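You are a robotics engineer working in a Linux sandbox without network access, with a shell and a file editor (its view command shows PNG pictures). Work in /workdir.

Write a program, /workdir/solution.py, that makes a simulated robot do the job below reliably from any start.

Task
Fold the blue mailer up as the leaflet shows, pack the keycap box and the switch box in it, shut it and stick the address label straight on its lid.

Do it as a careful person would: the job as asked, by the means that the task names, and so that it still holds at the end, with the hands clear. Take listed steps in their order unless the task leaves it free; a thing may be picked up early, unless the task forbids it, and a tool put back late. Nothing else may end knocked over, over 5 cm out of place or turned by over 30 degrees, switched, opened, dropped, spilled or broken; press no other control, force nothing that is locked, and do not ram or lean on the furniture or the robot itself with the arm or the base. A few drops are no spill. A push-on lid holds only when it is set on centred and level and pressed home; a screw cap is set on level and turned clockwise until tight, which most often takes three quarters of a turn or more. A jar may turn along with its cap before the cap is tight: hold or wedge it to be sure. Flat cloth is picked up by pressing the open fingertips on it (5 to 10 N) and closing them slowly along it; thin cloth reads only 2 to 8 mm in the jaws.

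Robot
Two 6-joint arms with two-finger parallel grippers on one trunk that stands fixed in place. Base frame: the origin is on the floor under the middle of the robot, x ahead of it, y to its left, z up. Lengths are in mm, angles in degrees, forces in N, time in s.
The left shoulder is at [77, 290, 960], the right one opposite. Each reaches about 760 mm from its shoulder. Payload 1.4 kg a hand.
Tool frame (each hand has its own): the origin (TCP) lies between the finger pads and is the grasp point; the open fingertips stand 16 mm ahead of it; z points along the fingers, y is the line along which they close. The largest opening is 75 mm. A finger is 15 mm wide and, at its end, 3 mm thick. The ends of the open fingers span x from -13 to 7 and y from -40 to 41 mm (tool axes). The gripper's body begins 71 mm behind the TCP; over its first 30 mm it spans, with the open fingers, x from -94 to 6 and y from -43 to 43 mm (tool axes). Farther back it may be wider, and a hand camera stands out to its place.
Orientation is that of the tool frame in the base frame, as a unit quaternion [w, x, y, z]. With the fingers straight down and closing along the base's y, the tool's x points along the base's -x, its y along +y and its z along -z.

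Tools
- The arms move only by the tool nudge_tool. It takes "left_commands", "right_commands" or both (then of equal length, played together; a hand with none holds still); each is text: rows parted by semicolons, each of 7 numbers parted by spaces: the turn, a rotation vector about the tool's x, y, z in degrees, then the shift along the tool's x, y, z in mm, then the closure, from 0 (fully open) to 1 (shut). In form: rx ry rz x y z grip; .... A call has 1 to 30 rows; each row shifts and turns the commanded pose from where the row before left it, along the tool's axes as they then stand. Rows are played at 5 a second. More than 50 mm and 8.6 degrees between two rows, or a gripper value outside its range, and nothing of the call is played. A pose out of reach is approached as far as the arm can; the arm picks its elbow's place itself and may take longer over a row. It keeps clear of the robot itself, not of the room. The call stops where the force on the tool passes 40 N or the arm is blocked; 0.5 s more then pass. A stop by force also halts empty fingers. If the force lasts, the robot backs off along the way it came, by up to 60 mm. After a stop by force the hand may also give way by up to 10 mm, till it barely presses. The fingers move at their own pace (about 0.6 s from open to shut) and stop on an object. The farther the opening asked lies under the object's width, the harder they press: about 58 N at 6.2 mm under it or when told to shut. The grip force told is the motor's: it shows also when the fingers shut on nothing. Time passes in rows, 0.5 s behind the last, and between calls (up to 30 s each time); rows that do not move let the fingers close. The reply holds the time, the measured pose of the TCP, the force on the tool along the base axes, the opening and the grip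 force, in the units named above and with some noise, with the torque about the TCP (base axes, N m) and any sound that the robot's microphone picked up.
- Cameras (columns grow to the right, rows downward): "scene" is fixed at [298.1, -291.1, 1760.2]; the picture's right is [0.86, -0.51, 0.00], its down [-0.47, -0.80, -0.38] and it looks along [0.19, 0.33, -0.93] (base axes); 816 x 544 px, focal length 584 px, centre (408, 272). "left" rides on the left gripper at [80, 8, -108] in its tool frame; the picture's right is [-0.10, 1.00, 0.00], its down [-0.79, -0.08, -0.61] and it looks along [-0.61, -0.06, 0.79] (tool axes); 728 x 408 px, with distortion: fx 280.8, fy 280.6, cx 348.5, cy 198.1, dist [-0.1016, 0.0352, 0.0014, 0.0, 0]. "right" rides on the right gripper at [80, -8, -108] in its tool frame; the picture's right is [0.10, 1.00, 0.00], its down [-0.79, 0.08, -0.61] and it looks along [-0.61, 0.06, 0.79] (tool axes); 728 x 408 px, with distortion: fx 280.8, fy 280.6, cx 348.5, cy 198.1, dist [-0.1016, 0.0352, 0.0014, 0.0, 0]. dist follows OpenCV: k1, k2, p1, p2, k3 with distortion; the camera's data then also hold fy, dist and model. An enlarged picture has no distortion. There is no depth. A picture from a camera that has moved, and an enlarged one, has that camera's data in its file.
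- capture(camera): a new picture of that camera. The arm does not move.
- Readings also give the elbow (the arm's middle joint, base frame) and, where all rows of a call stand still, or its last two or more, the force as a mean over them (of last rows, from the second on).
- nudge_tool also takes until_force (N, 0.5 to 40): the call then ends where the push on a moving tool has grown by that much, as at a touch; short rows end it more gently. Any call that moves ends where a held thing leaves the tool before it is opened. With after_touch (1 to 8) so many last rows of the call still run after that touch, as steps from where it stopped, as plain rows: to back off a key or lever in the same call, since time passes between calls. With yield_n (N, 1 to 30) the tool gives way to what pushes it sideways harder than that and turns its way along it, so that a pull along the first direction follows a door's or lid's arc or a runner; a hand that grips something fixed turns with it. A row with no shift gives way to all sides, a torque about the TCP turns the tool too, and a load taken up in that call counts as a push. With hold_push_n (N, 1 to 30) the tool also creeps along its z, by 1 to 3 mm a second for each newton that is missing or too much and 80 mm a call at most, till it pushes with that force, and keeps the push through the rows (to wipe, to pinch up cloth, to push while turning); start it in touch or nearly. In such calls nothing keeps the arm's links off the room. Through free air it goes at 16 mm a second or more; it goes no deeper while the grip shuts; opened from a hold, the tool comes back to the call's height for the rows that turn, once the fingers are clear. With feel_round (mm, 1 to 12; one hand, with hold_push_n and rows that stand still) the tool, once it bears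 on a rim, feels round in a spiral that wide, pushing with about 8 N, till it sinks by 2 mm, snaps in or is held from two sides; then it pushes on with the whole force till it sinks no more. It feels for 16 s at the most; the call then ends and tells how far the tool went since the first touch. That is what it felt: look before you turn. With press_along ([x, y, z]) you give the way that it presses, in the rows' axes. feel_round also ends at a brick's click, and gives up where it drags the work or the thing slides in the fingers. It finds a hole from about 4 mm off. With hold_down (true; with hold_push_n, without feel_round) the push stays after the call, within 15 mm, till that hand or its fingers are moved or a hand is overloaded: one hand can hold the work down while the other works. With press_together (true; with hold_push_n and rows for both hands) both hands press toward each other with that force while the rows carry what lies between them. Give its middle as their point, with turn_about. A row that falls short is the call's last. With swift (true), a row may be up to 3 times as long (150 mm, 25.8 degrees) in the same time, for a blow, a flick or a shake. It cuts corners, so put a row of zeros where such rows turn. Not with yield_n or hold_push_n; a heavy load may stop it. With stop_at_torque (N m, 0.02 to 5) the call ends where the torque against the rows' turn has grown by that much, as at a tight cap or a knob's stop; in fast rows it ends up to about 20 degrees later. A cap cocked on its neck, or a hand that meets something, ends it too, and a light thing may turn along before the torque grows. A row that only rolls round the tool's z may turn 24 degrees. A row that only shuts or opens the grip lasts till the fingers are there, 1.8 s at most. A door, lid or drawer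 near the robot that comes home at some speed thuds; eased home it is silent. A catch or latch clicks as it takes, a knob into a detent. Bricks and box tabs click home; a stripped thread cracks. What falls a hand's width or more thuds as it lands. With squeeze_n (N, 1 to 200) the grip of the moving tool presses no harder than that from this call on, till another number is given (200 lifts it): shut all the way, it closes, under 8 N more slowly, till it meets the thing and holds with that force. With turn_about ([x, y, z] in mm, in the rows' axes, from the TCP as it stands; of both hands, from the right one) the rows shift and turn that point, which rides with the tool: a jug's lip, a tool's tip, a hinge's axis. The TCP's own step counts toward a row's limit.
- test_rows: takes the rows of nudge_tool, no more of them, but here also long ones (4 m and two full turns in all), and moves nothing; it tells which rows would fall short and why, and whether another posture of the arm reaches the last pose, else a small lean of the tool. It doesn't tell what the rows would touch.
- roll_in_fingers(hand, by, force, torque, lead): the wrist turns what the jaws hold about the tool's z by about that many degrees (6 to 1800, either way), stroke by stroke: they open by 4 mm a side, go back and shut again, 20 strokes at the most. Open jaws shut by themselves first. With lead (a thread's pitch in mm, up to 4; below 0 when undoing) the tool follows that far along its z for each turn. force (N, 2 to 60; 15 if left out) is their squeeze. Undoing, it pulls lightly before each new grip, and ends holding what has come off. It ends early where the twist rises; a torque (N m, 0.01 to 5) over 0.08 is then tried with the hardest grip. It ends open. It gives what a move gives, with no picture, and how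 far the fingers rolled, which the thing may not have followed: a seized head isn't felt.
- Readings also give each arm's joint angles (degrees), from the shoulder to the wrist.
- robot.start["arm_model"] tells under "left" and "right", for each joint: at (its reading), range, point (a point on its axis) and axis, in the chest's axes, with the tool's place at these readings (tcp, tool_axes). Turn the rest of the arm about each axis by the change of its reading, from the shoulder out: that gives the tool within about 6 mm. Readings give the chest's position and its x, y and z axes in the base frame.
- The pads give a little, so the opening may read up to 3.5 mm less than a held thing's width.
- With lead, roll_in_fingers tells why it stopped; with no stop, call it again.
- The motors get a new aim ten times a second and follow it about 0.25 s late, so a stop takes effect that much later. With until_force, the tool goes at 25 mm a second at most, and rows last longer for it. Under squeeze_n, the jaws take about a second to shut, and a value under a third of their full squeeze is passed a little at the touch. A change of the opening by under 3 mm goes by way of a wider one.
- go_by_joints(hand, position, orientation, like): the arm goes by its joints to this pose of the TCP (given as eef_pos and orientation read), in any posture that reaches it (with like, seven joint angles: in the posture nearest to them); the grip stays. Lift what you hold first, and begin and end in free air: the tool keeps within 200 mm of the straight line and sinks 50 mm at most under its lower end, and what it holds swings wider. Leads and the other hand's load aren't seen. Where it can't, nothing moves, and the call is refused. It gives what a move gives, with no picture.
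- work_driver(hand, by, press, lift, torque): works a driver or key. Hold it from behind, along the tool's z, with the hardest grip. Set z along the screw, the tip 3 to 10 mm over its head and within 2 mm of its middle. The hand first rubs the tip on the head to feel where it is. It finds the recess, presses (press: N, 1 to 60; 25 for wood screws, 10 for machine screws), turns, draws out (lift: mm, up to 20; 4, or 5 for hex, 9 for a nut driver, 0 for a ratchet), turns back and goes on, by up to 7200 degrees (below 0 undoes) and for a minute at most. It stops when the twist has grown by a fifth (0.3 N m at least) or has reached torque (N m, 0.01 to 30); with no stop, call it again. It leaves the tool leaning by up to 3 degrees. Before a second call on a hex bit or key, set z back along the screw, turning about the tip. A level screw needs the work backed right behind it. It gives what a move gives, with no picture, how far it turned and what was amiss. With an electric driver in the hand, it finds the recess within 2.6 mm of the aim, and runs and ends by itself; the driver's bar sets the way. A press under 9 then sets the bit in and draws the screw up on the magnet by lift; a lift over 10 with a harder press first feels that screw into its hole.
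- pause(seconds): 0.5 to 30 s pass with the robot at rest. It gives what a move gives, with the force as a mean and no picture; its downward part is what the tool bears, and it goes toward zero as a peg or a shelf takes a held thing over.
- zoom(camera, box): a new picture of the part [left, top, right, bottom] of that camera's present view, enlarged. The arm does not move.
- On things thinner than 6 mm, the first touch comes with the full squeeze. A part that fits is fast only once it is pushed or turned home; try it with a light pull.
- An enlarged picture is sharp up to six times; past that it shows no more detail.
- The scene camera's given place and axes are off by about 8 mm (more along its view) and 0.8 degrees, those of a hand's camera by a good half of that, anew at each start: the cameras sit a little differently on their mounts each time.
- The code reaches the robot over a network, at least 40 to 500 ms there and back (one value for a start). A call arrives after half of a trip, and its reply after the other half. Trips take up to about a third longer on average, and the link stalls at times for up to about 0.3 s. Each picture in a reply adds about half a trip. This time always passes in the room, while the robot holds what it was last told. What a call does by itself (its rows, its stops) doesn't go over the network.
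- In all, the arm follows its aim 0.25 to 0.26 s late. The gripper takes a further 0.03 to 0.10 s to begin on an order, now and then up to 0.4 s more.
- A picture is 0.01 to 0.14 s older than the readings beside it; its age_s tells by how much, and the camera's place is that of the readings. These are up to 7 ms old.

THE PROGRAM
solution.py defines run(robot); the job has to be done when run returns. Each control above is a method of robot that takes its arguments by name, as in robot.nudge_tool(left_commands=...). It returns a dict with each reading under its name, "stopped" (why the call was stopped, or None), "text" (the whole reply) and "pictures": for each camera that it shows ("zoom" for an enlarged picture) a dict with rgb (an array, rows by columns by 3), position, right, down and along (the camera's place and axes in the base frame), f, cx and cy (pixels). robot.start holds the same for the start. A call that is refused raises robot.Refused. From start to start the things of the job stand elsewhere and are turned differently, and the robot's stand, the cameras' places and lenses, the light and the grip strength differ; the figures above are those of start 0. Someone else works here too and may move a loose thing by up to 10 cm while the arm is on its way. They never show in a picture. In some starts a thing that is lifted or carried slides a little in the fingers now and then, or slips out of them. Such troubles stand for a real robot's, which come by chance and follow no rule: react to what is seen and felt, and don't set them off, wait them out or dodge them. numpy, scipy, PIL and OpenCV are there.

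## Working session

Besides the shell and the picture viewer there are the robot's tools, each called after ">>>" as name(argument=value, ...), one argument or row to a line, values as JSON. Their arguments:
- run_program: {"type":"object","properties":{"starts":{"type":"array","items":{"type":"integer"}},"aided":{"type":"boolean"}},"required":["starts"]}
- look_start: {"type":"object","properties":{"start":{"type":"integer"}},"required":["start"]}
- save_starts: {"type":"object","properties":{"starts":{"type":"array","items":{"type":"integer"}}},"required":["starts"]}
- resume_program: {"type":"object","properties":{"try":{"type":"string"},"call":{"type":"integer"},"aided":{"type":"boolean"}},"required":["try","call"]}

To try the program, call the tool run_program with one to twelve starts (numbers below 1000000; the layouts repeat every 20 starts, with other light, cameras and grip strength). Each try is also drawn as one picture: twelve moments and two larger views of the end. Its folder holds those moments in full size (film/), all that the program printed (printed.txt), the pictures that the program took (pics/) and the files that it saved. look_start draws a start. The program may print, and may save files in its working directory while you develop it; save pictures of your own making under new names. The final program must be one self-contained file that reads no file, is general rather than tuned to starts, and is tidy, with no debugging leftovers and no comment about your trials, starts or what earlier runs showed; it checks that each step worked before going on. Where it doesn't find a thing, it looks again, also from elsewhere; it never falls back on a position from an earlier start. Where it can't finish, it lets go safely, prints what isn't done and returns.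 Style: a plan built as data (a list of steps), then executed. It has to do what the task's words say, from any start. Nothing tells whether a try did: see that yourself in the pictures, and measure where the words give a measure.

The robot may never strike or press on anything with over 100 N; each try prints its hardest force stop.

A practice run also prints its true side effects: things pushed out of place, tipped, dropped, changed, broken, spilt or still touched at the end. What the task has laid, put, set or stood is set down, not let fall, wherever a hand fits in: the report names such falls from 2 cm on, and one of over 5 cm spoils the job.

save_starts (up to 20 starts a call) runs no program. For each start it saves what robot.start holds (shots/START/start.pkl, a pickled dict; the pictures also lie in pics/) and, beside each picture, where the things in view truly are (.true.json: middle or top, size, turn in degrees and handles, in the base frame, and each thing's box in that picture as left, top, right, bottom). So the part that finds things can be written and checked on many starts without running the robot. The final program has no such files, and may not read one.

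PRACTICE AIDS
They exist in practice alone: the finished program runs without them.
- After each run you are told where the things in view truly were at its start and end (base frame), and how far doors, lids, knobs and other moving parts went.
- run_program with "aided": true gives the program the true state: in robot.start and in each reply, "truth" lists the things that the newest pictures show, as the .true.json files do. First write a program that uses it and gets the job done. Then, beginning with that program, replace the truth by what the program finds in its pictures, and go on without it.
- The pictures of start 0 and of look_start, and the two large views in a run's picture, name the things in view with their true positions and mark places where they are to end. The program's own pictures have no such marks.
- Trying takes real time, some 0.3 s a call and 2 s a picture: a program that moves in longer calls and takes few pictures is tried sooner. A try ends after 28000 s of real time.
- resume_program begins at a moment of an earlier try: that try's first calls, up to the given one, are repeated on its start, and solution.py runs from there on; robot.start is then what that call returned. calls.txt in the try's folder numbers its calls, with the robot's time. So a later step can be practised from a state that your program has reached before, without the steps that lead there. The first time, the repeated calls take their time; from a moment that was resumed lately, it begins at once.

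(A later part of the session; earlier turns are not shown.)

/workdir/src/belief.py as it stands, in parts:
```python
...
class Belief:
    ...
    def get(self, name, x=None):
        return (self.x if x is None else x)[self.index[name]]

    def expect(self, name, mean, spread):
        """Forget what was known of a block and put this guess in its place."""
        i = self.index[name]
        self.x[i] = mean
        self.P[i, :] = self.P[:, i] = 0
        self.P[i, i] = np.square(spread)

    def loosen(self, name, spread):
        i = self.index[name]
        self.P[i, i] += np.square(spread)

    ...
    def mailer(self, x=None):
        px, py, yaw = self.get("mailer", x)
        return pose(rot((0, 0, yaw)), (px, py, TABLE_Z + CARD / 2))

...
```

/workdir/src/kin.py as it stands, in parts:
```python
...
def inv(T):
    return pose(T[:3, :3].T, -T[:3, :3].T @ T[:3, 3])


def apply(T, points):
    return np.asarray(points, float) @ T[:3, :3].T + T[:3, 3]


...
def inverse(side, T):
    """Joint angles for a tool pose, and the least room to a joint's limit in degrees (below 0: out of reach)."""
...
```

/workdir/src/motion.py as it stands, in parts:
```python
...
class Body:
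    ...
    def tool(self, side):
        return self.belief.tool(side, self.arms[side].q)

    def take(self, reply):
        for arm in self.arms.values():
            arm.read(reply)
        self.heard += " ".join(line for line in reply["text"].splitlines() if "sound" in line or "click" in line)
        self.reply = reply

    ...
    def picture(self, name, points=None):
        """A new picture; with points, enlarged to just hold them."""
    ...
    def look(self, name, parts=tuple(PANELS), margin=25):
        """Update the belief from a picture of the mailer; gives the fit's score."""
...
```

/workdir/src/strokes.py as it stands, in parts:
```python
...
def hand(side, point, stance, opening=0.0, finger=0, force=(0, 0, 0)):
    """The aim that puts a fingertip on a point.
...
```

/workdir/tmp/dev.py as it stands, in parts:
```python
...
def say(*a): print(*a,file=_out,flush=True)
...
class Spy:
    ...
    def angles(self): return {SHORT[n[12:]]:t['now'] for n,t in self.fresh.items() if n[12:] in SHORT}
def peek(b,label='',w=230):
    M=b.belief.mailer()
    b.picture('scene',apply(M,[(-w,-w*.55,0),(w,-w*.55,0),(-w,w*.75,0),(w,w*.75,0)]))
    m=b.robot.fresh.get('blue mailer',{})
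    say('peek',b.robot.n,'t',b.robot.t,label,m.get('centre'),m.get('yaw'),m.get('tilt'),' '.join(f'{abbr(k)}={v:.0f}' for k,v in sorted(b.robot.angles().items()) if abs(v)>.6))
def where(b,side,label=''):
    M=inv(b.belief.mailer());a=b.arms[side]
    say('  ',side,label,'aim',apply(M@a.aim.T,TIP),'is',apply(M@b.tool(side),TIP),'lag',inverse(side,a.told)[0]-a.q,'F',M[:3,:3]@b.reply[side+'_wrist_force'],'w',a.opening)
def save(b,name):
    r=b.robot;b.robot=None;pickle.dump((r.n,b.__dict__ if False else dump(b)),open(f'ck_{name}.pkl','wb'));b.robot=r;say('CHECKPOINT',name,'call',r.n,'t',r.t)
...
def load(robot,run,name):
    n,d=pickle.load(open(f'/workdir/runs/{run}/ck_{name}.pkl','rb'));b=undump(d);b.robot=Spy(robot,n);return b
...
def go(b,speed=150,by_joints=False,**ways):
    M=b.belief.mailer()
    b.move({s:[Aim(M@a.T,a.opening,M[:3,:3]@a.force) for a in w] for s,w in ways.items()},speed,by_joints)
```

```bash
cd /workdir && cat > tmp/e9.py <<'EOF'

def press(side,x,y,st,F=15,w=0): return [hand(side,(x,y,z),st,w,0,(0,0,f)) for z,f in((10,0),(3,0),(3,-F))]
def run(robot):
    b=load(robot,'006_start10','cal');B=b.belief;M=B.mailer()
    L,R='left','right'
    st=(0,0,0)
    go(b,350,True,right=[hand(R,(0,30,40),st,75)])
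    go(b,80,right=press(R,0,30,st,12,75))
    B.expect('mailer',(365,60,-90),(8,8,3))
    go(b,60,right=[hand(R,(0,30,2),st,75,0,(0,5,-12)),hand(R,(0,30,2),st,75),hand(R,(0,30,30),st,75)]);peek(b,'dragged')
    go(b,200,right=[hand(R,(0,10,100),(0,0,10),75)]);say(b.look(R),B.get('mailer'))
    hs=(70,0,40)
    F=lambda a,r=46,t=-15,f=(0,0,0),off=2,w=30:hand(L,on('front',50,-50.5-r,{'front':a},off),(90,t,20),w,-1,f)
    go(b,350,True,right=[hand(R,(60,20,30),hs)],left=[F(0,66,off=-30)])
    go(b,80,right=press(R,60,20,hs))
    go(b,30,left=[F(0,66,off=-1),F(0,66,off=0,f=(0,0,-2)),F(0,58,off=0,f=(0,1,-2)),F(0,57,off=0,f=(0,5,-2)),F(14,57,off=0,f=(0,5,0))]);where(b,L);peek(b)
    go(b,60,left=[F(30,55,f=(0,1,0)),F(50,50),F(70),F(90)]);where(b,L);peek(b)
    go(b,60,left=[F(110,t=-10),F(130,t=-5),F(145,t=-5)]);where(b,L);peek(b)
    b.robot.pause(seconds=7)
    go(b,100,left=[F(120,t=-10),F(90),F(75),F(75,80)]);peek(b,'released')
    hs=(30,20,40)
    K=lambda a,u=52,off=2,f=(0,0,0):hand(L,on('tuck',u,228,{'tuck':a},off),(0,55,15),75,1,f)
    go(b,250,right=[hand(R,(60,20,30),hs),hand(R,(50,125,30),hs)],left=[K(0,75,-80),K(0,75,-15)])
    go(b,80,right=press(R,50,125,hs))
    go(b,30,left=[K(0,75,-1),K(0,75,0,(0,0,-2)),K(0,66,0,(-1,0,-2)),K(0,60,0,(-4,0,-2)),K(20,56,0,(-3,0,0))]);where(b,L);peek(b)
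    go(b,60,left=[K(a) for a in(40,65,90,120)]);where(b,L);peek(b)
    go(b,100,left=[K(90),K(55),K(55,85)]);peek(b,'released')
    save(b,'x')
EOF
./mk tmp/e9.py
```

```text
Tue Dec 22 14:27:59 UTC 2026
```

>>> resume_program(
  try="006_start10",
  call=32,
  aided=true,
)

```text
start 10: the program ran to its end; ended at 92 s after 25 calls; force stops 0; side effects: post label feed is still touched; picture: runs/014_start10/film.png
truly, at the start (base frame, mm): blue mailer middle [302.0, 50.0, 741.0], turned -88.0 degrees; keycap box middle [575.0, 260.0, 748.0], turned -105.0 degrees; blue mailer inside top [306.0, 50.0, 743.0], turned -88.0 degrees; switch box middle [386.0, -183.0, 748.0], turned -41.0 degrees; address label middle [466.0, -133.0, 815.0], turned -86.0 degrees; blue mailer left back ear middle [377.0, 151.0, 741.0], turned to 0.0 degrees (shut 90.0, open 0.0); blue mailer left wall top middle [298.0, 191.0, 741.0], turned to -0.0 degrees (shut 90.0, open 0.0); blue mailer left outer wall middle [299.0, 159.0, 741.0], turned to -0.0 degrees (shut 90.0, open 0.0); blue mailer left inner wall middle [297.0, 222.0, 741.0], turned to -0.0 degrees (shut 90.0, open 0.0); blue mailer right inner wall middle [307.0, -121.0, 741.0], turned to -0.0 degrees (shut 90.0, open 0.0); blue mailer right wall top middle [306.0, -90.0, 741.0], turned to -0.0 degrees (shut 90.0, open 0.0); label feeder middle [509.0, -130.0, 777.0], turned -86.0 degrees; blue mailer left lid wing middle [456.0, 145.0, 741.0], turned to 0.0 degrees (shut 90.0, open 0.0); blue mailer right outer wall middle [305.0, -59.0, 741.0], turned to -0.0 degrees (shut 90.0, open 0.0); blue mailer right back ear middle [383.0, -46.0, 741.0], turned to 0.0 degrees (shut 90.0, open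 0.0); blue mailer left front ear middle [222.0, 147.0, 741.0], turned to -0.0 degrees (shut 90.0, open 0.0)
truly, at the end (base frame, mm): blue mailer middle [350.0, 58.0, 742.0], turned -93.0 degrees; keycap box middle [575.0, 260.0, 748.0], turned -105.0 degrees; blue mailer inside top [354.0, 58.0, 743.0], turned -93.0 degrees; switch box middle [386.0, -183.0, 748.0], turned -41.0 degrees; address label middle [466.0, -133.0, 815.0], turned -86.0 degrees; blue mailer right lid wing middle [501.0, -40.0, 742.0], turned to 0.1 degrees (shut 90.0, open 0.0); blue mailer lid middle [506.0, 49.0, 742.0], turned to 0.0 degrees (shut 90.0, open 0.0); blue mailer right back ear middle [422.0, -45.0, 742.0], turned to 0.1 degrees (shut 90.0, open 0.0); blue mailer back wall middle [429.0, 54.0, 742.0], turned to -0.0 degrees (shut 90.0, open 0.0); blue mailer left lid wing middle [511.0, 139.0, 742.0], turned to 0.1 degrees (shut 90.0, open 0.0); blue mailer tuck flap middle [580.0, 45.0, 742.0], turned to 0.1 degrees (shut 90.0, open 0.0); label feeder middle [509.0, -130.0, 777.0], turned -86.0 degrees; blue mailer right outer wall middle [344.0, -51.0, 742.0], turned to 0.4 degrees (shut 90.0, open 0.0); blue mailer left back ear middle [433.0, 153.0, 742.0], turned to 0.3 degrees (shut 90.0, open 0.0); blue mailer right wall top middle [342.0, -82.0, 742.0], turned to -0.1 degrees (shut 90.0, open 0.0); blue mailer right inner wall middle [340.0, -113.0, 742.0], turned to -0.0 degrees (shut 90.0, open 0.0)
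truly, parts that move: blue mailer left back ear turns from 90 (shut) to 0 (open) degrees: 0 at the start, 0 to 0.3 on the way, 0.3 at the end; blue mailer left wall top turns from 90 (shut) to 0 (open) degrees: -0 at the start, -0 to -0 on the way, -0 at the end; blue mailer left outer wall turns from 90 (shut) to 0 (open) degrees: -0 at the start, -0 to -0 on the way, -0 at the end; blue mailer left inner wall turns from 90 (shut) to 0 (open) degrees: -0 at the start, -0 to -0 on the way, -0 at the end; blue mailer right inner wall turns from 90 (shut) to 0 (open) degrees: -0 at the start, -0 to -0 on the way, -0 at the end; blue mailer right wall top turns from 90 (shut) to 0 (open) degrees: -0 at the start, -0.1 to -0 on the way, -0.1 at the end; blue mailer left lid wing turns from 90 (shut) to 0 (open) degrees: 0 at the start, 0 to 0.1 on the way, 0.1 at the end; blue mailer right outer wall turns from 90 (shut) to 0 (open) degrees: -0 at the start, -0 to 0.4 on the way, 0.4 at the end
```

```bash
cd /workdir && ./last 9 3 450
```

```text
runs/014_start10
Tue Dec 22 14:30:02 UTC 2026
peek 36 t 49.9 dragged [353.0, 59.0, 742.0] -91.0 0 
{'floor': (0, 0), 'front': (1, 1), 'back': (0, 1), 'lid': (5, 5), 'tuck': (45, 45), 'left front ear': (3, 3), 'left back ear': (13, 15), 'left wing': (7, 25), 'left outer': (8, 8), 'left top': (1, 2), 'left inner': (39, 
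   left  aim [-50.  -91.3  17.7] is [-36.8 -61.8  32.7] lag [-0.4 -0.7 -0.6  0.5  0.4 -0.7] F [ 0.8 -1.  -3.1] w 29.9
peek 42 t 61.1  [353.0, 59.0, 741.0] -91.0 0 
   left  aim [-50.  -38.   49.9] is [-49.9 -38.9  50.6] lag [-0.4  0.7 -0.4  0.1 -0.7 -0.7] F [-1.1 -3.3 -0.2] w 29.9
peek 44 t 64.1  [353.0, 59.0, 741.0] -91.0 0 
   left  aim [-50.    1.   29.3] is [-50.7  -1.   29.1] lag [-0.3  0.9 -1.  -0.4 -0.5 -0.5] F [-0.5 -4.1  1.3] w 29.9
peek 46 t 67.0  [353.0, 59.0, 741.0] -91.0 0 
peek 49 t 77.7 released [353.0, 59.0, 741.0] -91.0 0 
   left  aim [-34.5 226.6  38.7] is [-32.5 224.   35.5] lag [ 1.2 -1.1 -0.1 -0.2 -0.8  0.9] F [-2.4  7.2 -2.8] w 75.0
peek 53 t 86.4  [350.0, 58.0, 742.0] -93.0 0 
   left  aim [-30.5 194.8  51.9] is [-31.8 193.2  48.6] lag [ 0.4 -1.1  0.3 -0.7  0.4  0.5] F [-1.1  8.8 -2.5] w 75.0
peek 55 t 89.1  [350.0, 58.0, 742.0] -93.0 0 
peek 57 t 91.6 released [350.0, 58.0, 742.0] -93.0 0 
CHECKPOINT x call 57 t 91.6
```

View /workdir/tmp/a.png

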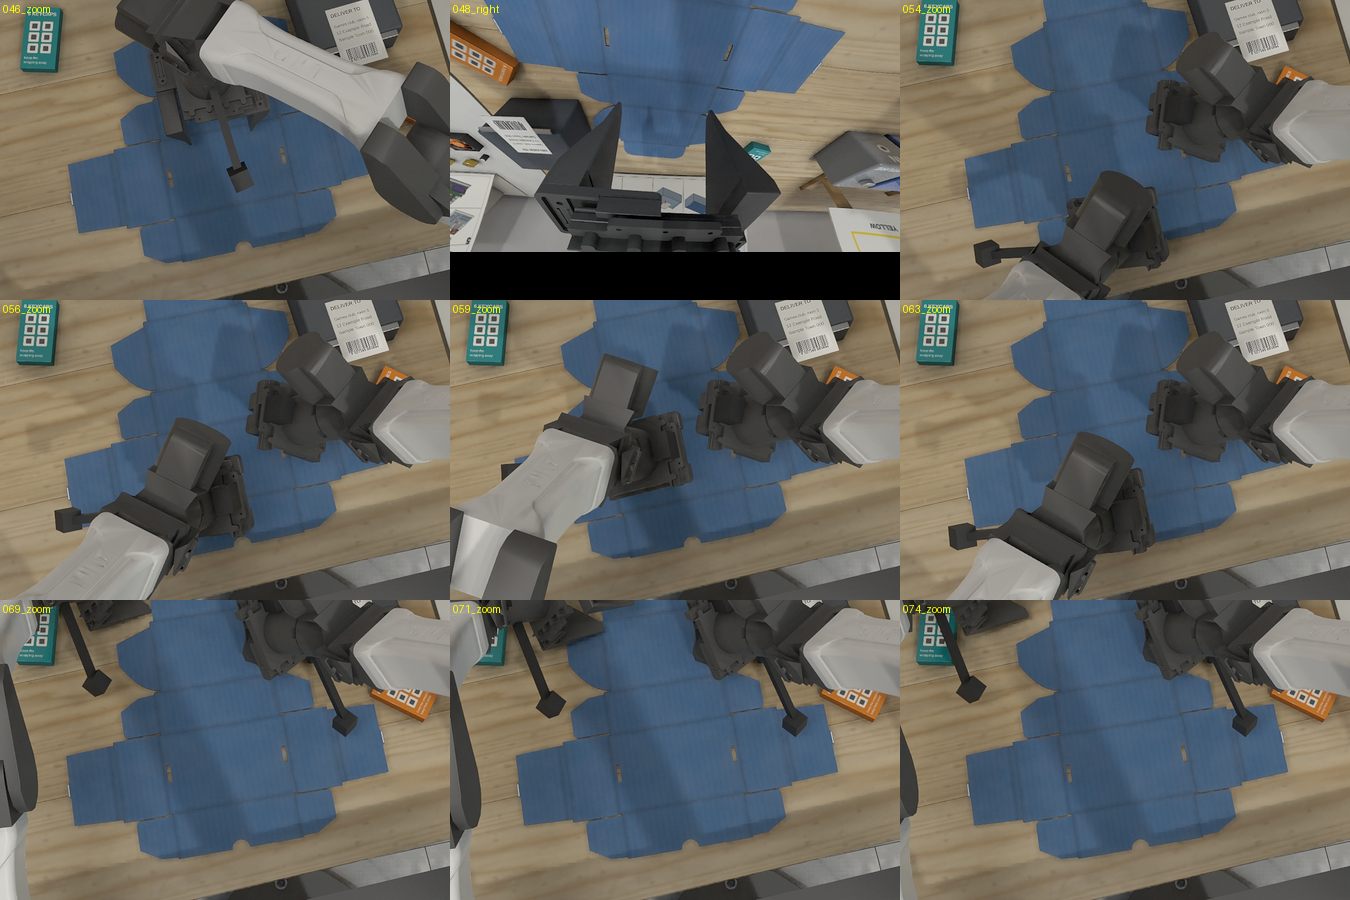

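```bash
cd /workdir && cat >> tmp/dev.py <<'EOF'
def press(side,x,y,st,F=15,w=0): return [hand(side,(x,y,z),st,w,0,(0,0,f)) for z,f in((10,0),(3,0),(3,-F))]
L,R='left','right'
def low(b,side):
    T=inv(b.belief.mailer())@b.tool(side);w=b.arms[side].opening
    P=apply(T,[(x,s*w/2,16) for x in(-5,6) for s in(-1,1)]);return P[P[:,2].argmin()]
EOF
cat > tmp/e9.py <<'EOF'

def run(robot):
    b=load(robot,'014_start10','x');B=b.belief;M=B.mailer()
    go(b,200,right=[hand(R,(40,110,60),(30,20,30)),hand(R,(0,10,100),(0,0,10),75)]);B.loosen('mailer',(4,4,2));b.look(R);say(B.get('mailer'))
    hs=(70,0,40)
    go(b,350,True,right=[hand(R,(50,0,30),hs)]);go(b,350,True,left=[hand(L,(120,0,100),(60,0,20)),hand(L,(50,-115,30),(90,-15,0),30,-1)])
    go(b,80,right=press(R,50,0,hs));save(b,'h')
    for t,lam,w,D,P in[(15,0,30,2,5),(15,20,30,2,5),(25,0,30,2,5),(25,0,30,4,8),(35,0,30,3,5),(8,0,60,3,6)]:
      F=lambda r,z,d=0,p=0:hand(L,(50,-50.5-r,z),(90,-t,lam),w,-1,(0,p,-d))
      try:
        go(b,250,left=[F(65,12)]);o=[]
        for a in([F(65,1),F(65,-1,D)],[F(57,-1,D,1)],[F(56,-1,D,P)],[F(56,3,0,P)],[F(56,9,0,P)]):
            go(b,30,left=a);o.append(low(b,L)[1:])
        say(t,lam,w,D,P,*o);peek(b,w=150)
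        go(b,200,left=[F(56,12),F(70,20)])
      except Trouble as e: say(e)
EOF
./mk tmp/e9.py
```

```text
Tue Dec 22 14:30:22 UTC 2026
```

>>> resume_program(
  try="014_start10",
  call=57,
  aided=true,
)

```text
start 10: the program ran to its end; ended at 137 s after 34 calls; force stops 0; side effects: post box is still touched; picture: runs/015_start10/film.png
truly, at the start (base frame, mm): blue mailer middle [302.0, 50.0, 741.0], turned -88.0 degrees; keycap box middle [575.0, 260.0, 748.0], turned -105.0 degrees; blue mailer inside top [306.0, 50.0, 743.0], turned -88.0 degrees; switch box middle [386.0, -183.0, 748.0], turned -41.0 degrees; address label middle [466.0, -133.0, 815.0], turned -86.0 degrees; blue mailer left back ear middle [377.0, 151.0, 741.0], turned to 0.0 degrees (shut 90.0, open 0.0); blue mailer left wall top middle [298.0, 191.0, 741.0], turned to -0.0 degrees (shut 90.0, open 0.0); blue mailer left outer wall middle [299.0, 159.0, 741.0], turned to -0.0 degrees (shut 90.0, open 0.0); blue mailer left inner wall middle [297.0, 222.0, 741.0], turned to -0.0 degrees (shut 90.0, open 0.0); blue mailer right inner wall middle [307.0, -121.0, 741.0], turned to -0.0 degrees (shut 90.0, open 0.0); blue mailer right wall top middle [306.0, -90.0, 741.0], turned to -0.0 degrees (shut 90.0, open 0.0); label feeder middle [509.0, -130.0, 777.0], turned -86.0 degrees; blue mailer left lid wing middle [456.0, 145.0, 741.0], turned to 0.0 degrees (shut 90.0, open 0.0); blue mailer right outer wall middle [305.0, -59.0, 741.0], turned to -0.0 degrees (shut 90.0, open 0.0); blue mailer right back ear middle [383.0, -46.0, 741.0], turned to 0.0 degrees (shut 90.0, open 0.0); blue mailer left front ear middle [222.0, 147.0, 741.0], turned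 to -0.0 degrees (shut 90.0, open 0.0)
truly, at the end (base frame, mm): blue mailer middle [351.0, 59.0, 741.0], turned -93.0 degrees; keycap box middle [575.0, 260.0, 748.0], turned -105.0 degrees; blue mailer inside top [355.0, 59.0, 743.0], turned -93.0 degrees; switch box middle [386.0, -183.0, 748.0], turned -41.0 degrees; address label middle [466.0, -133.0, 815.0], turned -86.0 degrees; blue mailer right outer wall middle [345.0, -50.0, 742.0], turned to 0.4 degrees (shut 90.0, open 0.0); blue mailer front wall middle [273.0, 63.0, 742.0], turned to 0.5 degrees (shut 90.0, open 0.0); blue mailer left front ear middle [280.0, 162.0, 742.0], turned to 0.2 degrees (shut 90.0, open 0.0); blue mailer right wall top middle [343.0, -82.0, 742.0], turned to -0.1 degrees (shut 90.0, open 0.0); blue mailer right front ear middle [268.0, -35.0, 742.0], turned to 0.4 degrees (shut 90.0, open 0.0); blue mailer right back ear middle [423.0, -45.0, 742.0], turned to 0.1 degrees (shut 90.0, open 0.0); blue mailer back wall middle [430.0, 54.0, 742.0], turned to 0.2 degrees (shut 90.0, open 0.0); blue mailer right inner wall middle [341.0, -113.0, 742.0], turned to -0.0 degrees (shut 90.0, open 0.0); blue mailer left outer wall middle [358.0, 168.0, 742.0], turned to 0.0 degrees (shut 90.0, open 0.0); blue mailer left wall top middle [359.0, 199.0, 742.0], turned to -0.0 degrees (shut 90.0, open 0.0); blue mailer left inner wall middle [361.0, 230.0, 742.0], turned to -0.0 degrees (shut 90.0, open 0.0)
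truly, parts that move: blue mailer left back ear turns from 90 (shut) to 0 (open) degrees: 0 at the start, 0 to 0.3 on the way, 0.3 at the end; blue mailer left wall top turns from 90 (shut) to 0 (open) degrees: -0 at the start, -0 to -0 on the way, -0 at the end; blue mailer left outer wall turns from 90 (shut) to 0 (open) degrees: -0 at the start, -0 to 0.1 on the way, 0 at the end; blue mailer left inner wall turns from 90 (shut) to 0 (open) degrees: -0 at the start, -0 to -0 on the way, -0 at the end; blue mailer right inner wall turns from 90 (shut) to 0 (open) degrees: -0 at the start, -0 to -0 on the way, -0 at the end; blue mailer right wall top turns from 90 (shut) to 0 (open) degrees: -0 at the start, -0.1 to -0 on the way, -0.1 at the end; blue mailer left lid wing turns from 90 (shut) to 0 (open) degrees: 0 at the start, 0 to 0.1 on the way, 0.1 at the end; blue mailer right outer wall turns from 90 (shut) to 0 (open) degrees: -0 at the start, -0 to 0.4 on the way, 0.4 at the end
```

```bash
cd /workdir && ./last 6 3 450
```

```text
runs/015_start10
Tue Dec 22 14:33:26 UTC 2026
[354.4  58.4 -93. ]
CHECKPOINT h call 62 t 102.0
15 0 30 2 5 [-119.9   -2.2] [-109.2   -1.7] [-103.9   -1. ] [-103.6    2.7] [-86.2  15.8]
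peek 69 t 109.3  [350.0, 58.0, 741.0] -93.0 0 front=1
15 20 30 2 5 [-118.4   -2. ] [-116.9   -2.1] [-107.8   -0.6] [-97.4   4.3] [-75.3  20.9]
peek 77 t 118.9  [350.0, 58.0, 741.0] -93.0 0 
   ! 80 nudge_tool ["left hand out of reach, approached as far as the arm can: row 4 (row 4: the arm would meet the robot's body; short by 6.0 mm and 1.0 degrees)"]
the arm was stopped (out of reach)
   ! 82 nudge_tool ["left hand out of reach, approached as far as the arm can: row 2 (row 2: the arm would meet the robot's body; short by 5.0 mm and 0.0 degrees)"]
the arm was stopped (out of reach)
   ! 83 nudge_tool ["left hand out of reach, approached as far as the arm can: row 1 (row 1: the arm would meet the robot's body; short by 6.0 mm and 10.0 degrees)"]
the arm was stopped (out of reach)
8 0 60 3 6 [-118.6   -2.6] [-117.4   -2.5] [-102.4   -2.1] [-102.2   -1. ] [-101.8    4. ]
peek 90 t 135.2  [351.0, 59.0, 741.0] -93.0 0 front=6
```

```bash
cd /workdir && cat > tmp/e9.py <<'EOF'

def run(robot):
    b=load(robot,'015_start10','h');B=b.belief;M=B.mailer()
    for t,lam,w,D,P in[(8,0,60,2,1),(8,0,60,2,2),(8,0,60,2,3.5),(16,0,60,2,1),(16,0,60,2,2),(16,0,60,2,3.5),(12,20,60,2,2),(12,-20,60,2,2)]:
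      F=lambda r,z,d=0,p=0:hand(L,(50,-50.5-r,z+abs(lam)*.1),(90,-t,lam),w,-1,(0,p,-d))
      try:
        go(b,250,left=[F(62,12)]);o=[]
        for a in([F(62,1),F(62,-1,D)],[F(56.5,-1,D,P),F(56.5,0,0,P)],[F(56.5,4,0,P)],[F(56,11,0,P)]):
            go(b,30,left=a);o.append(low(b,L)[1:])
        say(t,lam,w,D,P,*o);peek(b,w=150)
        b.take(b.robot.pause(seconds=1.5));say('   later',low(b,L)[1:])
        go(b,200,left=[F(56,12),F(70,20)])
      except Trouble as e: say(e)
EOF
./mk tmp/e9.py
```

```text
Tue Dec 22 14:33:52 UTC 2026
```

>>> resume_program(
  try="015_start10",
  call=62,
  aided=true,
)

```text
start 10: the program ran to its end; ended at 177 s after 57 calls; force stops 0; side effects: post box is still touched; picture: runs/016_start10/film.png
truly, at the start (base frame, mm): blue mailer middle [302.0, 50.0, 741.0], turned -88.0 degrees; keycap box middle [575.0, 260.0, 748.0], turned -105.0 degrees; blue mailer inside top [306.0, 50.0, 743.0], turned -88.0 degrees; switch box middle [386.0, -183.0, 748.0], turned -41.0 degrees; address label middle [466.0, -133.0, 815.0], turned -86.0 degrees; blue mailer left back ear middle [377.0, 151.0, 741.0], turned to 0.0 degrees (shut 90.0, open 0.0); blue mailer left wall top middle [298.0, 191.0, 741.0], turned to -0.0 degrees (shut 90.0, open 0.0); blue mailer left outer wall middle [299.0, 159.0, 741.0], turned to -0.0 degrees (shut 90.0, open 0.0); blue mailer left inner wall middle [297.0, 222.0, 741.0], turned to -0.0 degrees (shut 90.0, open 0.0); blue mailer right inner wall middle [307.0, -121.0, 741.0], turned to -0.0 degrees (shut 90.0, open 0.0); blue mailer right wall top middle [306.0, -90.0, 741.0], turned to -0.0 degrees (shut 90.0, open 0.0); label feeder middle [509.0, -130.0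, 777.0], turned -86.0 degrees; blue mailer left lid wing middle [456.0, 145.0, 741.0], turned to 0.0 degrees (shut 90.0, open 0.0); blue mailer right outer wall middle [305.0, -59.0, 741.0], turned to -0.0 degrees (shut 90.0, open 0.0); blue mailer right back ear middle [383.0, -46.0, 741.0], turned to 0.0 degrees (shut 90.0, open 0.0); blue mailer left front ear middle [222.0, 147.0, 741.0], turned to -0.0 degrees (shut 90.0, open 0.0)
truly, at the end (base frame, mm): blue mailer middle [351.0, 59.0, 741.0], turned -93.0 degrees; keycap box middle [575.0, 260.0, 748.0], turned -105.0 degrees; blue mailer inside top [355.0, 59.0, 743.0], turned -93.0 degrees; switch box middle [386.0, -183.0, 748.0], turned -41.0 degrees; address label middle [466.0, -133.0, 815.0], turned -86.0 degrees; blue mailer right outer wall middle [344.0, -50.0, 742.0], turned to 0.3 degrees (shut 90.0, open 0.0); blue mailer front wall middle [272.0, 63.0, 742.0], turned to 0.6 degrees (shut 90.0, open 0.0); blue mailer left front ear middle [279.0, 162.0, 742.0], turned to 0.2 degrees (shut 90.0, open 0.0); blue mailer right wall top middle [343.0, -82.0, 742.0], turned to -0.1 degrees (shut 90.0, open 0.0); blue mailer right front ear middle [268.0, -35.0, 742.0], turned to 0.4 degrees (shut 90.0, open 0.0); blue mailer right back ear middle [423.0, -44.0, 742.0], turned to 0.1 degrees (shut 90.0, open 0.0); blue mailer back wall middle [430.0, 54.0, 742.0], turned to 0.0 degrees (shut 90.0, open 0.0); blue mailer right inner wall middle [341.0, -113.0, 742.0], turned to -0.0 degrees (shut 90.0, open 0.0); blue mailer left outer wall middle [357.0, 168.0, 742.0], turned to 0.1 degrees (shut 90.0, open 0.0); blue mailer left wall top middle [359.0, 199.0, 742.0], turned to -0.0 degrees (shut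 90.0, open 0.0); blue mailer left inner wall middle [361.0, 230.0, 742.0], turned to -0.0 degrees (shut 90.0, open 0.0)
truly, parts that move: blue mailer left back ear turns from 90 (shut) to 0 (open) degrees: 0 at the start, 0 to 0.3 on the way, 0.3 at the end; blue mailer left wall top turns from 90 (shut) to 0 (open) degrees: -0 at the start, -0 to -0 on the way, -0 at the end; blue mailer left outer wall turns from 90 (shut) to 0 (open) degrees: -0 at the start, -0 to 0.1 on the way, 0.1 at the end; blue mailer left inner wall turns from 90 (shut) to 0 (open) degrees: -0 at the start, -0 to -0 on the way, -0 at the end; blue mailer right inner wall turns from 90 (shut) to 0 (open) degrees: -0 at the start, -0 to -0 on the way, -0 at the end; blue mailer right wall top turns from 90 (shut) to 0 (open) degrees: -0 at the start, -0.1 to -0 on the way, -0.1 at the end; blue mailer left lid wing turns from 90 (shut) to 0 (open) degrees: 0 at the start, 0 to 0.1 on the way, 0.1 at the end; blue mailer right outer wall turns from 90 (shut) to 0 (open) degrees: -0 at the start, -0 to 0.4 on the way, 0.3 at the end
```

```bash
cd /workdir && ./last 6 3 450
```

```text
runs/016_start10
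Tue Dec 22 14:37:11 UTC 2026
8 0 60 2 1 [-116.7   -2.4] [-106.8    0.2] [-103.8    3.6] [-102.3   11.1]
peek 68 t 108.5  [350.0, 58.0, 741.0] -93.0 0 
   later [-101.8   11.5]
8 0 60 2 2 [-115.9   -2.4] [-104.6    0.5] [-98.7   5. ] [-97.4  11.2]
peek 76 t 118.8  [350.0, 58.0, 741.0] -93.0 0 
   later [-97.3  11.3]
8 0 60 2 3.5 [-115.6   -2.5] [-103.3   -0.5] [-96.5   4.9] [-93.9  11.2]
peek 84 t 129.1  [350.0, 59.0, 741.0] -93.0 0 front=1
   later [-93.8  11.3]
16 0 60 2 1 [-115.4   -1.8] [-105.6    1. ] [-103.     4.7] [-103.   11.]
peek 92 t 139.3  [350.0, 59.0, 741.0] -93.0 0 front=1
   later [-102.8   11.1]
16 0 60 2 2 [-115.    -2.1] [-100.9    2.8] [-98.4   4.5] [-97.1  11.6]
peek 100 t 149.7  [351.0, 59.0, 741.0] -93.0 0 front=1
   later [-96.9  11.8]
16 0 60 2 3.5 [-116.8   -2.1] [-95.7   4.1] [-91.8   7.2] [-91.3  13.6]
peek 108 t 160.1  [351.0, 59.0, 741.0] -93.0 0 
   later [-91.2  13.7]
12 20 60 2 2 [-116.5   -1.9] [-97.1   4.6] [-95.7   7.2] [-93.4  14.8]
peek 116 t 170.7  [351.0, 59.0, 741.0] -93.0 0 
   later [-93.1  15.2]
   ! 119 nudge_tool ['left hand out of reach, approached as far as the arm can: row 4 (row 4: the arm would meet the other arm; short by 3.0 mm and 9.0 degrees)']
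the arm was stopped (out of reach)
```

```bash
cd /workdir && grep -v "^peek" runs/009_start10/log.txt | sed 's/lag.*//; s/(array.*//' | paste - - - - | sed 's/  */ /g; s/left aim//g' | cut -c1-260
```

```text
variant 20 0 8 	  [-208. 25. -1.] is [-209.6 23.9 -1.2] 	  [-199. 25. -1.] is [-199.6 23.4 0.1] 	  [-199. 25. 12.] is [-173.1 20.8 19.3] 
variant 20 20 6 	  [-198.6 25. 2.4] is [-199.8 23.7 2.5] 	  [-189.6 25. 2.4] is [-188.4 23.5 4. ] 	  [-189.6 25. 15.4] is [-187.6 23. 15.4] 
variant 40 0 6 	  [-208. 25. -1.] is [-209.1 26.5 -0.1] 	  [-199. 25. -1.] is [-200.3 23.9 0.8] 	  [-199. 25. 12.] is [-182.1 19.8 21.5] 
variant 45 20 4 	  [-200.9 25. 6.1] is [-201.7 26.3 7.7] 	  [-191.9 25. 6.1] is [-192.2 24.7 8.6] 	  [-191.9 25. 19.1] is [-191.5 24.2 18. ] 
variant 60 20 4 	  [-203. 25. 7.7] is [-203.8 26.3 10. ] 	  [-194. 25. 7.7] is [-191.1 24. 11.4] 	  [-194. 25. 20.7] is [-187.2 21.1 23.7] 
variant 60 0 4 	  [-208. 25. -1.] is [-208.9 24.3 0.6] 	  [-199. 25. -1.] is [-200.7 24.8 1. ] 	  [-199. 25. 12.] is [-200.2 24.7 11. ] 
```

```bash
cd /workdir && cat > tmp/e9.py <<'EOF'

def run(robot):
    b=load(robot,'015_start10','h');B=b.belief;M=B.mailer()
    for t,lam,w,D,P,Q in[(5,0,70,3,6,6),(5,0,70,3,6,3),(5,0,70,4,9,9),(12,0,70,4,7,7),(12,0,70,4,7,3),(5,15,70,4,7,7),(5,15,70,4,7,4),(0,0,0,4,7,5)]:
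      F=lambda r,z,d=0,p=0:hand(L,(55,-50.5-r,z+abs(lam)*.1),(90,-t,lam),w,-1,(0,p,-d))
      try:
        go(b,250,left=[F(62,12)]);o=[]
        for a in([F(62,1),F(62,-1.5,1),F(56.5,-1.5,1,2),F(56.5,-1.5,D,P)],[F(56.5,-1.5,D,Q)],[F(56,11,0,Q)]):
            go(b,40,left=a);o.append(low(b,L)[1:])
        say(t,lam,w,D,P,Q,*o);peek(b,w=150);o=[]
        for k in range(3): b.take(b.robot.pause(seconds=1));o.append(low(b,L)[1:])
        say('   later',*o)
        go(b,200,left=[F(56,12),F(70,20)])
      except Trouble as e: say(e)
EOF
./mk tmp/e9.py
```

```text
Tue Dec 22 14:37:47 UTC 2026
```

>>> resume_program(
  try="015_start10",
  call=62,
  aided=true,
)

```text
start 10: the program ran to its end; ended at 207 s after 72 calls; force stops 0; side effects: post box is still touched; picture: runs/017_start10/film.png
truly, at the start (base frame, mm): blue mailer middle [302.0, 50.0, 741.0], turned -88.0 degrees; keycap box middle [575.0, 260.0, 748.0], turned -105.0 degrees; blue mailer inside top [306.0, 50.0, 743.0], turned -88.0 degrees; switch box middle [386.0, -183.0, 748.0], turned -41.0 degrees; address label middle [466.0, -133.0, 815.0], turned -86.0 degrees; blue mailer left back ear middle [377.0, 151.0, 741.0], turned to 0.0 degrees (shut 90.0, open 0.0); blue mailer left wall top middle [298.0, 191.0, 741.0], turned to -0.0 degrees (shut 90.0, open 0.0); blue mailer left outer wall middle [299.0, 159.0, 741.0], turned to -0.0 degrees (shut 90.0, open 0.0); blue mailer left inner wall middle [297.0, 222.0, 741.0], turned to -0.0 degrees (shut 90.0, open 0.0); blue mailer right inner wall middle [307.0, -121.0, 741.0], turned to -0.0 degrees (shut 90.0, open 0.0); blue mailer right wall top middle [306.0, -90.0, 741.0], turned to -0.0 degrees (shut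 90.0, open 0.0); label feeder middle [509.0, -130.0, 777.0], turned -86.0 degrees; blue mailer left lid wing middle [456.0, 145.0, 741.0], turned to 0.0 degrees (shut 90.0, open 0.0); blue mailer right outer wall middle [305.0, -59.0, 741.0], turned to -0.0 degrees (shut 90.0, open 0.0); blue mailer right back ear middle [383.0, -46.0, 741.0], turned to 0.0 degrees (shut 90.0, open 0.0); blue mailer left front ear middle [222.0, 147.0, 741.0], turned to -0.0 degrees (shut 90.0, open 0.0)
truly, at the end (base frame, mm): blue mailer middle [355.0, 60.0, 741.0], turned -94.0 degrees; keycap box middle [575.0, 260.0, 748.0], turned -105.0 degrees; blue mailer inside top [359.0, 60.0, 743.0], turned -94.0 degrees; switch box middle [386.0, -183.0, 748.0], turned -41.0 degrees; address label middle [466.0, -133.0, 815.0], turned -86.0 degrees; blue mailer right outer wall middle [347.0, -49.0, 742.0], turned to 0.3 degrees (shut 90.0, open 0.0); blue mailer left front ear middle [284.0, 164.0, 742.0], turned to 0.2 degrees (shut 90.0, open 0.0); blue mailer front wall middle [276.0, 65.0, 742.0], turned to 0.6 degrees (shut 90.0, open 0.0); blue mailer right wall top middle [345.0, -81.0, 742.0], turned to -0.1 degrees (shut 90.0, open 0.0); blue mailer right front ear middle [271.0, -34.0, 742.0], turned to 0.4 degrees (shut 90.0, open 0.0); blue mailer right back ear middle [425.0, -44.0, 742.0], turned to 0.1 degrees (shut 90.0, open 0.0); blue mailer back wall middle [434.0, 55.0, 742.0], turned to 0.0 degrees (shut 90.0, open 0.0); blue mailer right inner wall middle [343.0, -111.0, 742.0], turned to -0.0 degrees (shut 90.0, open 0.0); blue mailer left outer wall middle [362.0, 169.0, 742.0], turned to 0.1 degrees (shut 90.0, open 0.0); blue mailer left wall top middle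 [364.0, 201.0, 742.0], turned to -0.0 degrees (shut 90.0, open 0.0); blue mailer right lid wing middle [505.0, -40.0, 742.0], turned to 0.5 degrees (shut 90.0, open 0.0)
truly, parts that move: blue mailer left back ear turns from 90 (shut) to 0 (open) degrees: 0 at the start, 0 to 0.3 on the way, 0.3 at the end; blue mailer left wall top turns from 90 (shut) to 0 (open) degrees: -0 at the start, -0 to -0 on the way, -0 at the end; blue mailer left outer wall turns from 90 (shut) to 0 (open) degrees: -0 at the start, -0 to 0.1 on the way, 0.1 at the end; blue mailer left inner wall turns from 90 (shut) to 0 (open) degrees: -0 at the start, -0 to -0 on the way, -0 at the end; blue mailer right inner wall turns from 90 (shut) to 0 (open) degrees: -0 at the start, -0 to -0 on the way, -0 at the end; blue mailer right wall top turns from 90 (shut) to 0 (open) degrees: -0 at the start, -0.1 to -0 on the way, -0.1 at the end; blue mailer left lid wing turns from 90 (shut) to 0 (open) degrees: 0 at the start, 0 to 0 on the way, 0 at the end; blue mailer right outer wall turns from 90 (shut) to 0 (open) degrees: -0 at the start, -0 to 0.4 on the way, 0.3 at the end
```

```bash
cd /workdir && ./last 6 3 450
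```

```text
runs/017_start10
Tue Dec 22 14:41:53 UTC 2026
5 0 70 3 6 6 [-103.4   -1.8] [-103.4   -1.7] [-98.8   7.1]
peek 67 t 107.5  [350.0, 58.0, 741.0] -93.0 0 front=1
   later [-98.    7.6] [-97.9   7.7] [-97.7   7.8]
5 0 70 3 6 3 [-102.7   -2.2] [-103.6   -2.1] [-101.2    9.1]
peek 76 t 120.5  [351.0, 58.0, 741.0] -93.0 0 front=1
   later [-101.1    9.1] [-101.1    9.2] [-101.     9.3]
5 0 70 4 9 9 [-101.7   -2.4] [-101.6   -2.3] [-100.2    6.6]
peek 85 t 133.2  [352.0, 59.0, 741.0] -94.0 0 front=8
   later [-99.    6.7] [-98.8   6.9] [-98.5   7. ]
12 0 70 4 7 7 [-99.5  -1.5] [-99.4  -1.4] [-88.9  12.5]
peek 94 t 146.3  [354.0, 60.0, 741.0] -94.0 0 front=1
   later [-88.8  12.5] [-88.7  12.6] [-88.7  12.7]
12 0 70 4 7 3 [-99.3  -2. ] [-100.9   -1.9] [-93.9  12.9]
peek 103 t 159.2  [354.0, 60.0, 741.0] -94.0 0 front=1
   later [-93.8  13. ] [-93.8  13.1] [-93.8  13.2]
5 15 70 4 7 7 [-98.5  -0.9] [-98.5  -0.8] [-63.1  21.7]
peek 112 t 172.5  [354.0, 60.0, 741.0] -94.0 0 front=1
   later [-59.9  22.3] [-59.6  22.5] [-59.4  22.6]
5 15 70 4 7 4 [-98.   -1.4] [-99.6  -1.6] [-89.1  14.4]
peek 121 t 185.8  [354.0, 60.0, 741.0] -94.0 0 front=1
   later [-88.9  14.5] [-88.8  14.6] [-88.6  14.6]
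0 0 0 4 7 5 [-100.2   -1.1] [-101.1   -1.6] [-78.4  18.2]
peek 130 t 199.1  [355.0, 60.0, 741.0] -94.0 0 
   later [-76.8  18.4] [-76.7  18.4] [-76.6  18.4]
```

```bash
cd /workdir && cat > tmp/e9.py <<'EOF'

def run(robot):
    b=load(robot,'015_start10','h');B=b.belief;M=B.mailer()
    def shot():
        p=apply(B.mailer(),low(b,L));b.picture(L,p+np.r_[np.eye(3),-np.eye(3)]*5)
    for t,lam,w,D,P,Q in[(5,0,70,3,6,6),(14,0,30,4,5,5)]:
      F=lambda r,z,d=0,p=0:hand(L,(55,-50.5-r,z+abs(lam)*.1),(90,-t,lam),w,-1,(0,p,-d))
      go(b,250,left=[F(62,12)]);o=[]
      for i,a in enumerate(([F(62,1),F(62,-1.5,1)],[F(56.5,-1.5,1,2),F(56.5,-1.5,D,P)],[F(56.5,-1.5,0,Q)],[F(56,1,0,Q)],[F(56,3,0,Q)],[F(56,5,0,Q)],[F(56,7,0,Q)],[F(56,10,0,Q)])):
            go(b,40,left=a);say(low(b,L),inverse(L,b.arms[L].told)[0]-b.arms[L].q)
            if i in(0,1,3,4,5,7):shot();say('   ',b.robot.angles().get('front'))
      go(b,200,left=[F(56,12),F(70,20)])
EOF
./mk tmp/e9.py
```

```text
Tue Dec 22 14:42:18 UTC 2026
```

>>> resume_program(
  try="015_start10",
  call=62,
  aided=true,
)

```text
start 10: the program ran to its end; ended at 132 s after 32 calls; force stops 0; side effects: post box is still touched; picture: runs/018_start10/film.png
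truly, at the start (base frame, mm): blue mailer middle [302.0, 50.0, 741.0], turned -88.0 degrees; keycap box middle [575.0, 260.0, 748.0], turned -105.0 degrees; blue mailer inside top [306.0, 50.0, 743.0], turned -88.0 degrees; switch box middle [386.0, -183.0, 748.0], turned -41.0 degrees; address label middle [466.0, -133.0, 815.0], turned -86.0 degrees; blue mailer left back ear middle [377.0, 151.0, 741.0], turned to 0.0 degrees (shut 90.0, open 0.0); blue mailer left wall top middle [298.0, 191.0, 741.0], turned to -0.0 degrees (shut 90.0, open 0.0); blue mailer left outer wall middle [299.0, 159.0, 741.0], turned to -0.0 degrees (shut 90.0, open 0.0); blue mailer left inner wall middle [297.0, 222.0, 741.0], turned to -0.0 degrees (shut 90.0, open 0.0); blue mailer right inner wall middle [307.0, -121.0, 741.0], turned to -0.0 degrees (shut 90.0, open 0.0); blue mailer right wall top middle [306.0, -90.0, 741.0], turned to -0.0 degrees (shut 90.0, open 0.0); label feeder middle [509.0, -130.0, 777.0], turned -86.0 degrees; blue mailer left lid wing middle [456.0, 145.0, 741.0], turned to 0.0 degrees (shut 90.0, open 0.0); blue mailer right outer wall middle [305.0, -59.0, 741.0], turned to -0.0 degrees (shut 90.0, open 0.0); blue mailer right back ear middle [383.0, -46.0, 741.0], turned to 0.0 degrees (shut 90.0, open 0.0); blue mailer left front ear middle [222.0, 147.0, 741.0], turned to -0.0 degrees (shut 90.0, open 0.0)
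truly, at the end (base frame, mm): blue mailer middle [351.0, 59.0, 741.0], turned -93.0 degrees; keycap box middle [575.0, 260.0, 748.0], turned -105.0 degrees; blue mailer inside top [355.0, 58.0, 743.0], turned -93.0 degrees; switch box middle [386.0, -183.0, 748.0], turned -41.0 degrees; address label middle [466.0, -133.0, 815.0], turned -86.0 degrees; blue mailer right outer wall middle [345.0, -50.0, 742.0], turned to 0.4 degrees (shut 90.0, open 0.0); blue mailer left front ear middle [279.0, 162.0, 742.0], turned to 0.2 degrees (shut 90.0, open 0.0); blue mailer front wall middle [273.0, 63.0, 742.0], turned to 1.1 degrees (shut 90.0, open 0.0); blue mailer right wall top middle [343.0, -82.0, 742.0], turned to -0.1 degrees (shut 90.0, open 0.0); blue mailer right front ear middle [268.0, -35.0, 742.0], turned to 0.4 degrees (shut 90.0, open 0.0); blue mailer right back ear middle [423.0, -45.0, 742.0], turned to 0.1 degrees (shut 90.0, open 0.0); blue mailer back wall middle [430.0, 54.0, 742.0], turned to 0.2 degrees (shut 90.0, open 0.0); blue mailer right inner wall middle [341.0, -113.0, 742.0], turned to -0.0 degrees (shut 90.0, open 0.0); blue mailer left outer wall middle [357.0, 168.0, 742.0], turned to 0.1 degrees (shut 90.0, open 0.0); blue mailer left wall top middle [359.0, 199.0, 742.0], turned to -0.0 degrees (shut 90.0, open 0.0); blue mailer left inner wall middle [361.0, 230.0, 742.0], turned to -0.0 degrees (shut 90.0, open 0.0)
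truly, parts that move: blue mailer left back ear turns from 90 (shut) to 0 (open) degrees: 0 at the start, 0 to 0 on the way, 0 at the end; blue mailer left wall top turns from 90 (shut) to 0 (open) degrees: -0 at the start, -0 to -0 on the way, -0 at the end; blue mailer left outer wall turns from 90 (shut) to 0 (open) degrees: -0 at the start, -0 to 0.1 on the way, 0.1 at the end; blue mailer left inner wall turns from 90 (shut) to 0 (open) degrees: -0 at the start, -0 to -0 on the way, -0 at the end; blue mailer right inner wall turns from 90 (shut) to 0 (open) degrees: -0 at the start, -0 to -0 on the way, -0 at the end; blue mailer right wall top turns from 90 (shut) to 0 (open) degrees: -0 at the start, -0.1 to -0 on the way, -0.1 at the end; blue mailer left lid wing turns from 90 (shut) to 0 (open) degrees: 0 at the start, 0 to 0 on the way, 0 at the end; blue mailer right outer wall turns from 90 (shut) to 0 (open) degrees: -0 at the start, -0 to 0.4 on the way, 0.4 at the end
```

```bash
cd /workdir && ./last 12 3 560
```

```text
runs/018_start10
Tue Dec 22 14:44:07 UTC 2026
[ -51.  -115.2   -1.6] [-0.2  0.9  0.2 -0.7 -0.6 -0.4]
    0.2
[ -59.7 -102.9   -2.2] [-0.9  0.4 -1.6 -5.2  2.6 -1.6]
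    0.0
[ -59.5 -102.6   -2. ] [-0.9 -0.1 -1.9 -4.8  3.2 -1.6]
[ -59.4 -102.6   -0.3] [-1.  -1.4 -2.  -4.6  3.2 -1.7]
    1.1
[ -59.6 -102.5    1. ] [-0.9 -1.5 -2.  -4.5  3.2 -1.6]
    2.8
[ -59.4 -102.2    2.9] [-1.  -1.5 -2.  -4.5  3.2 -1.7]
    4.5
[ -60.  -102.1    3.4] [-0.9 -1.7 -2.1 -4.1  3.2 -1.6]
[-51.7 -99.5   5.9] [-0.9 -1.9 -2.1 -4.   2.3 -0.7]
    0.7
[ -52.8 -115.3   -1.7] [ 0.2  0.9  0.2 -1.   0.2  0.3]
    0.7
[ -60.3 -103.2   -1.4] [-0.8  0.8 -1.5 -3.2  1.7 -0.9]
    0.0
[ -60.5 -102.3   -0.6] [-0.6  0.1 -1.6 -3.6  2.9 -1.2]
[ -49.  -102.5    1.3] [-0.8 -1.3 -1.2 -3.6  2.9 -1.3]
    2.4
[-53.3 -89.4  10.8] [-0.6 -0.2 -0.7 -2.3  1.3 -1. ]
    1.2
[-50.8 -83.8  12.4] [-0.2 -0.4 -0.8 -0.6  0.9 -0.6]
    1.2
[-49.4 -82.1  14.7] [-0.3 -0.4 -0.9  0.   0.7 -0.5]
[-47.4 -80.   17.5] [-0.2 -0.6 -0.7  0.5  0.8 -0.4]
    1.2
```

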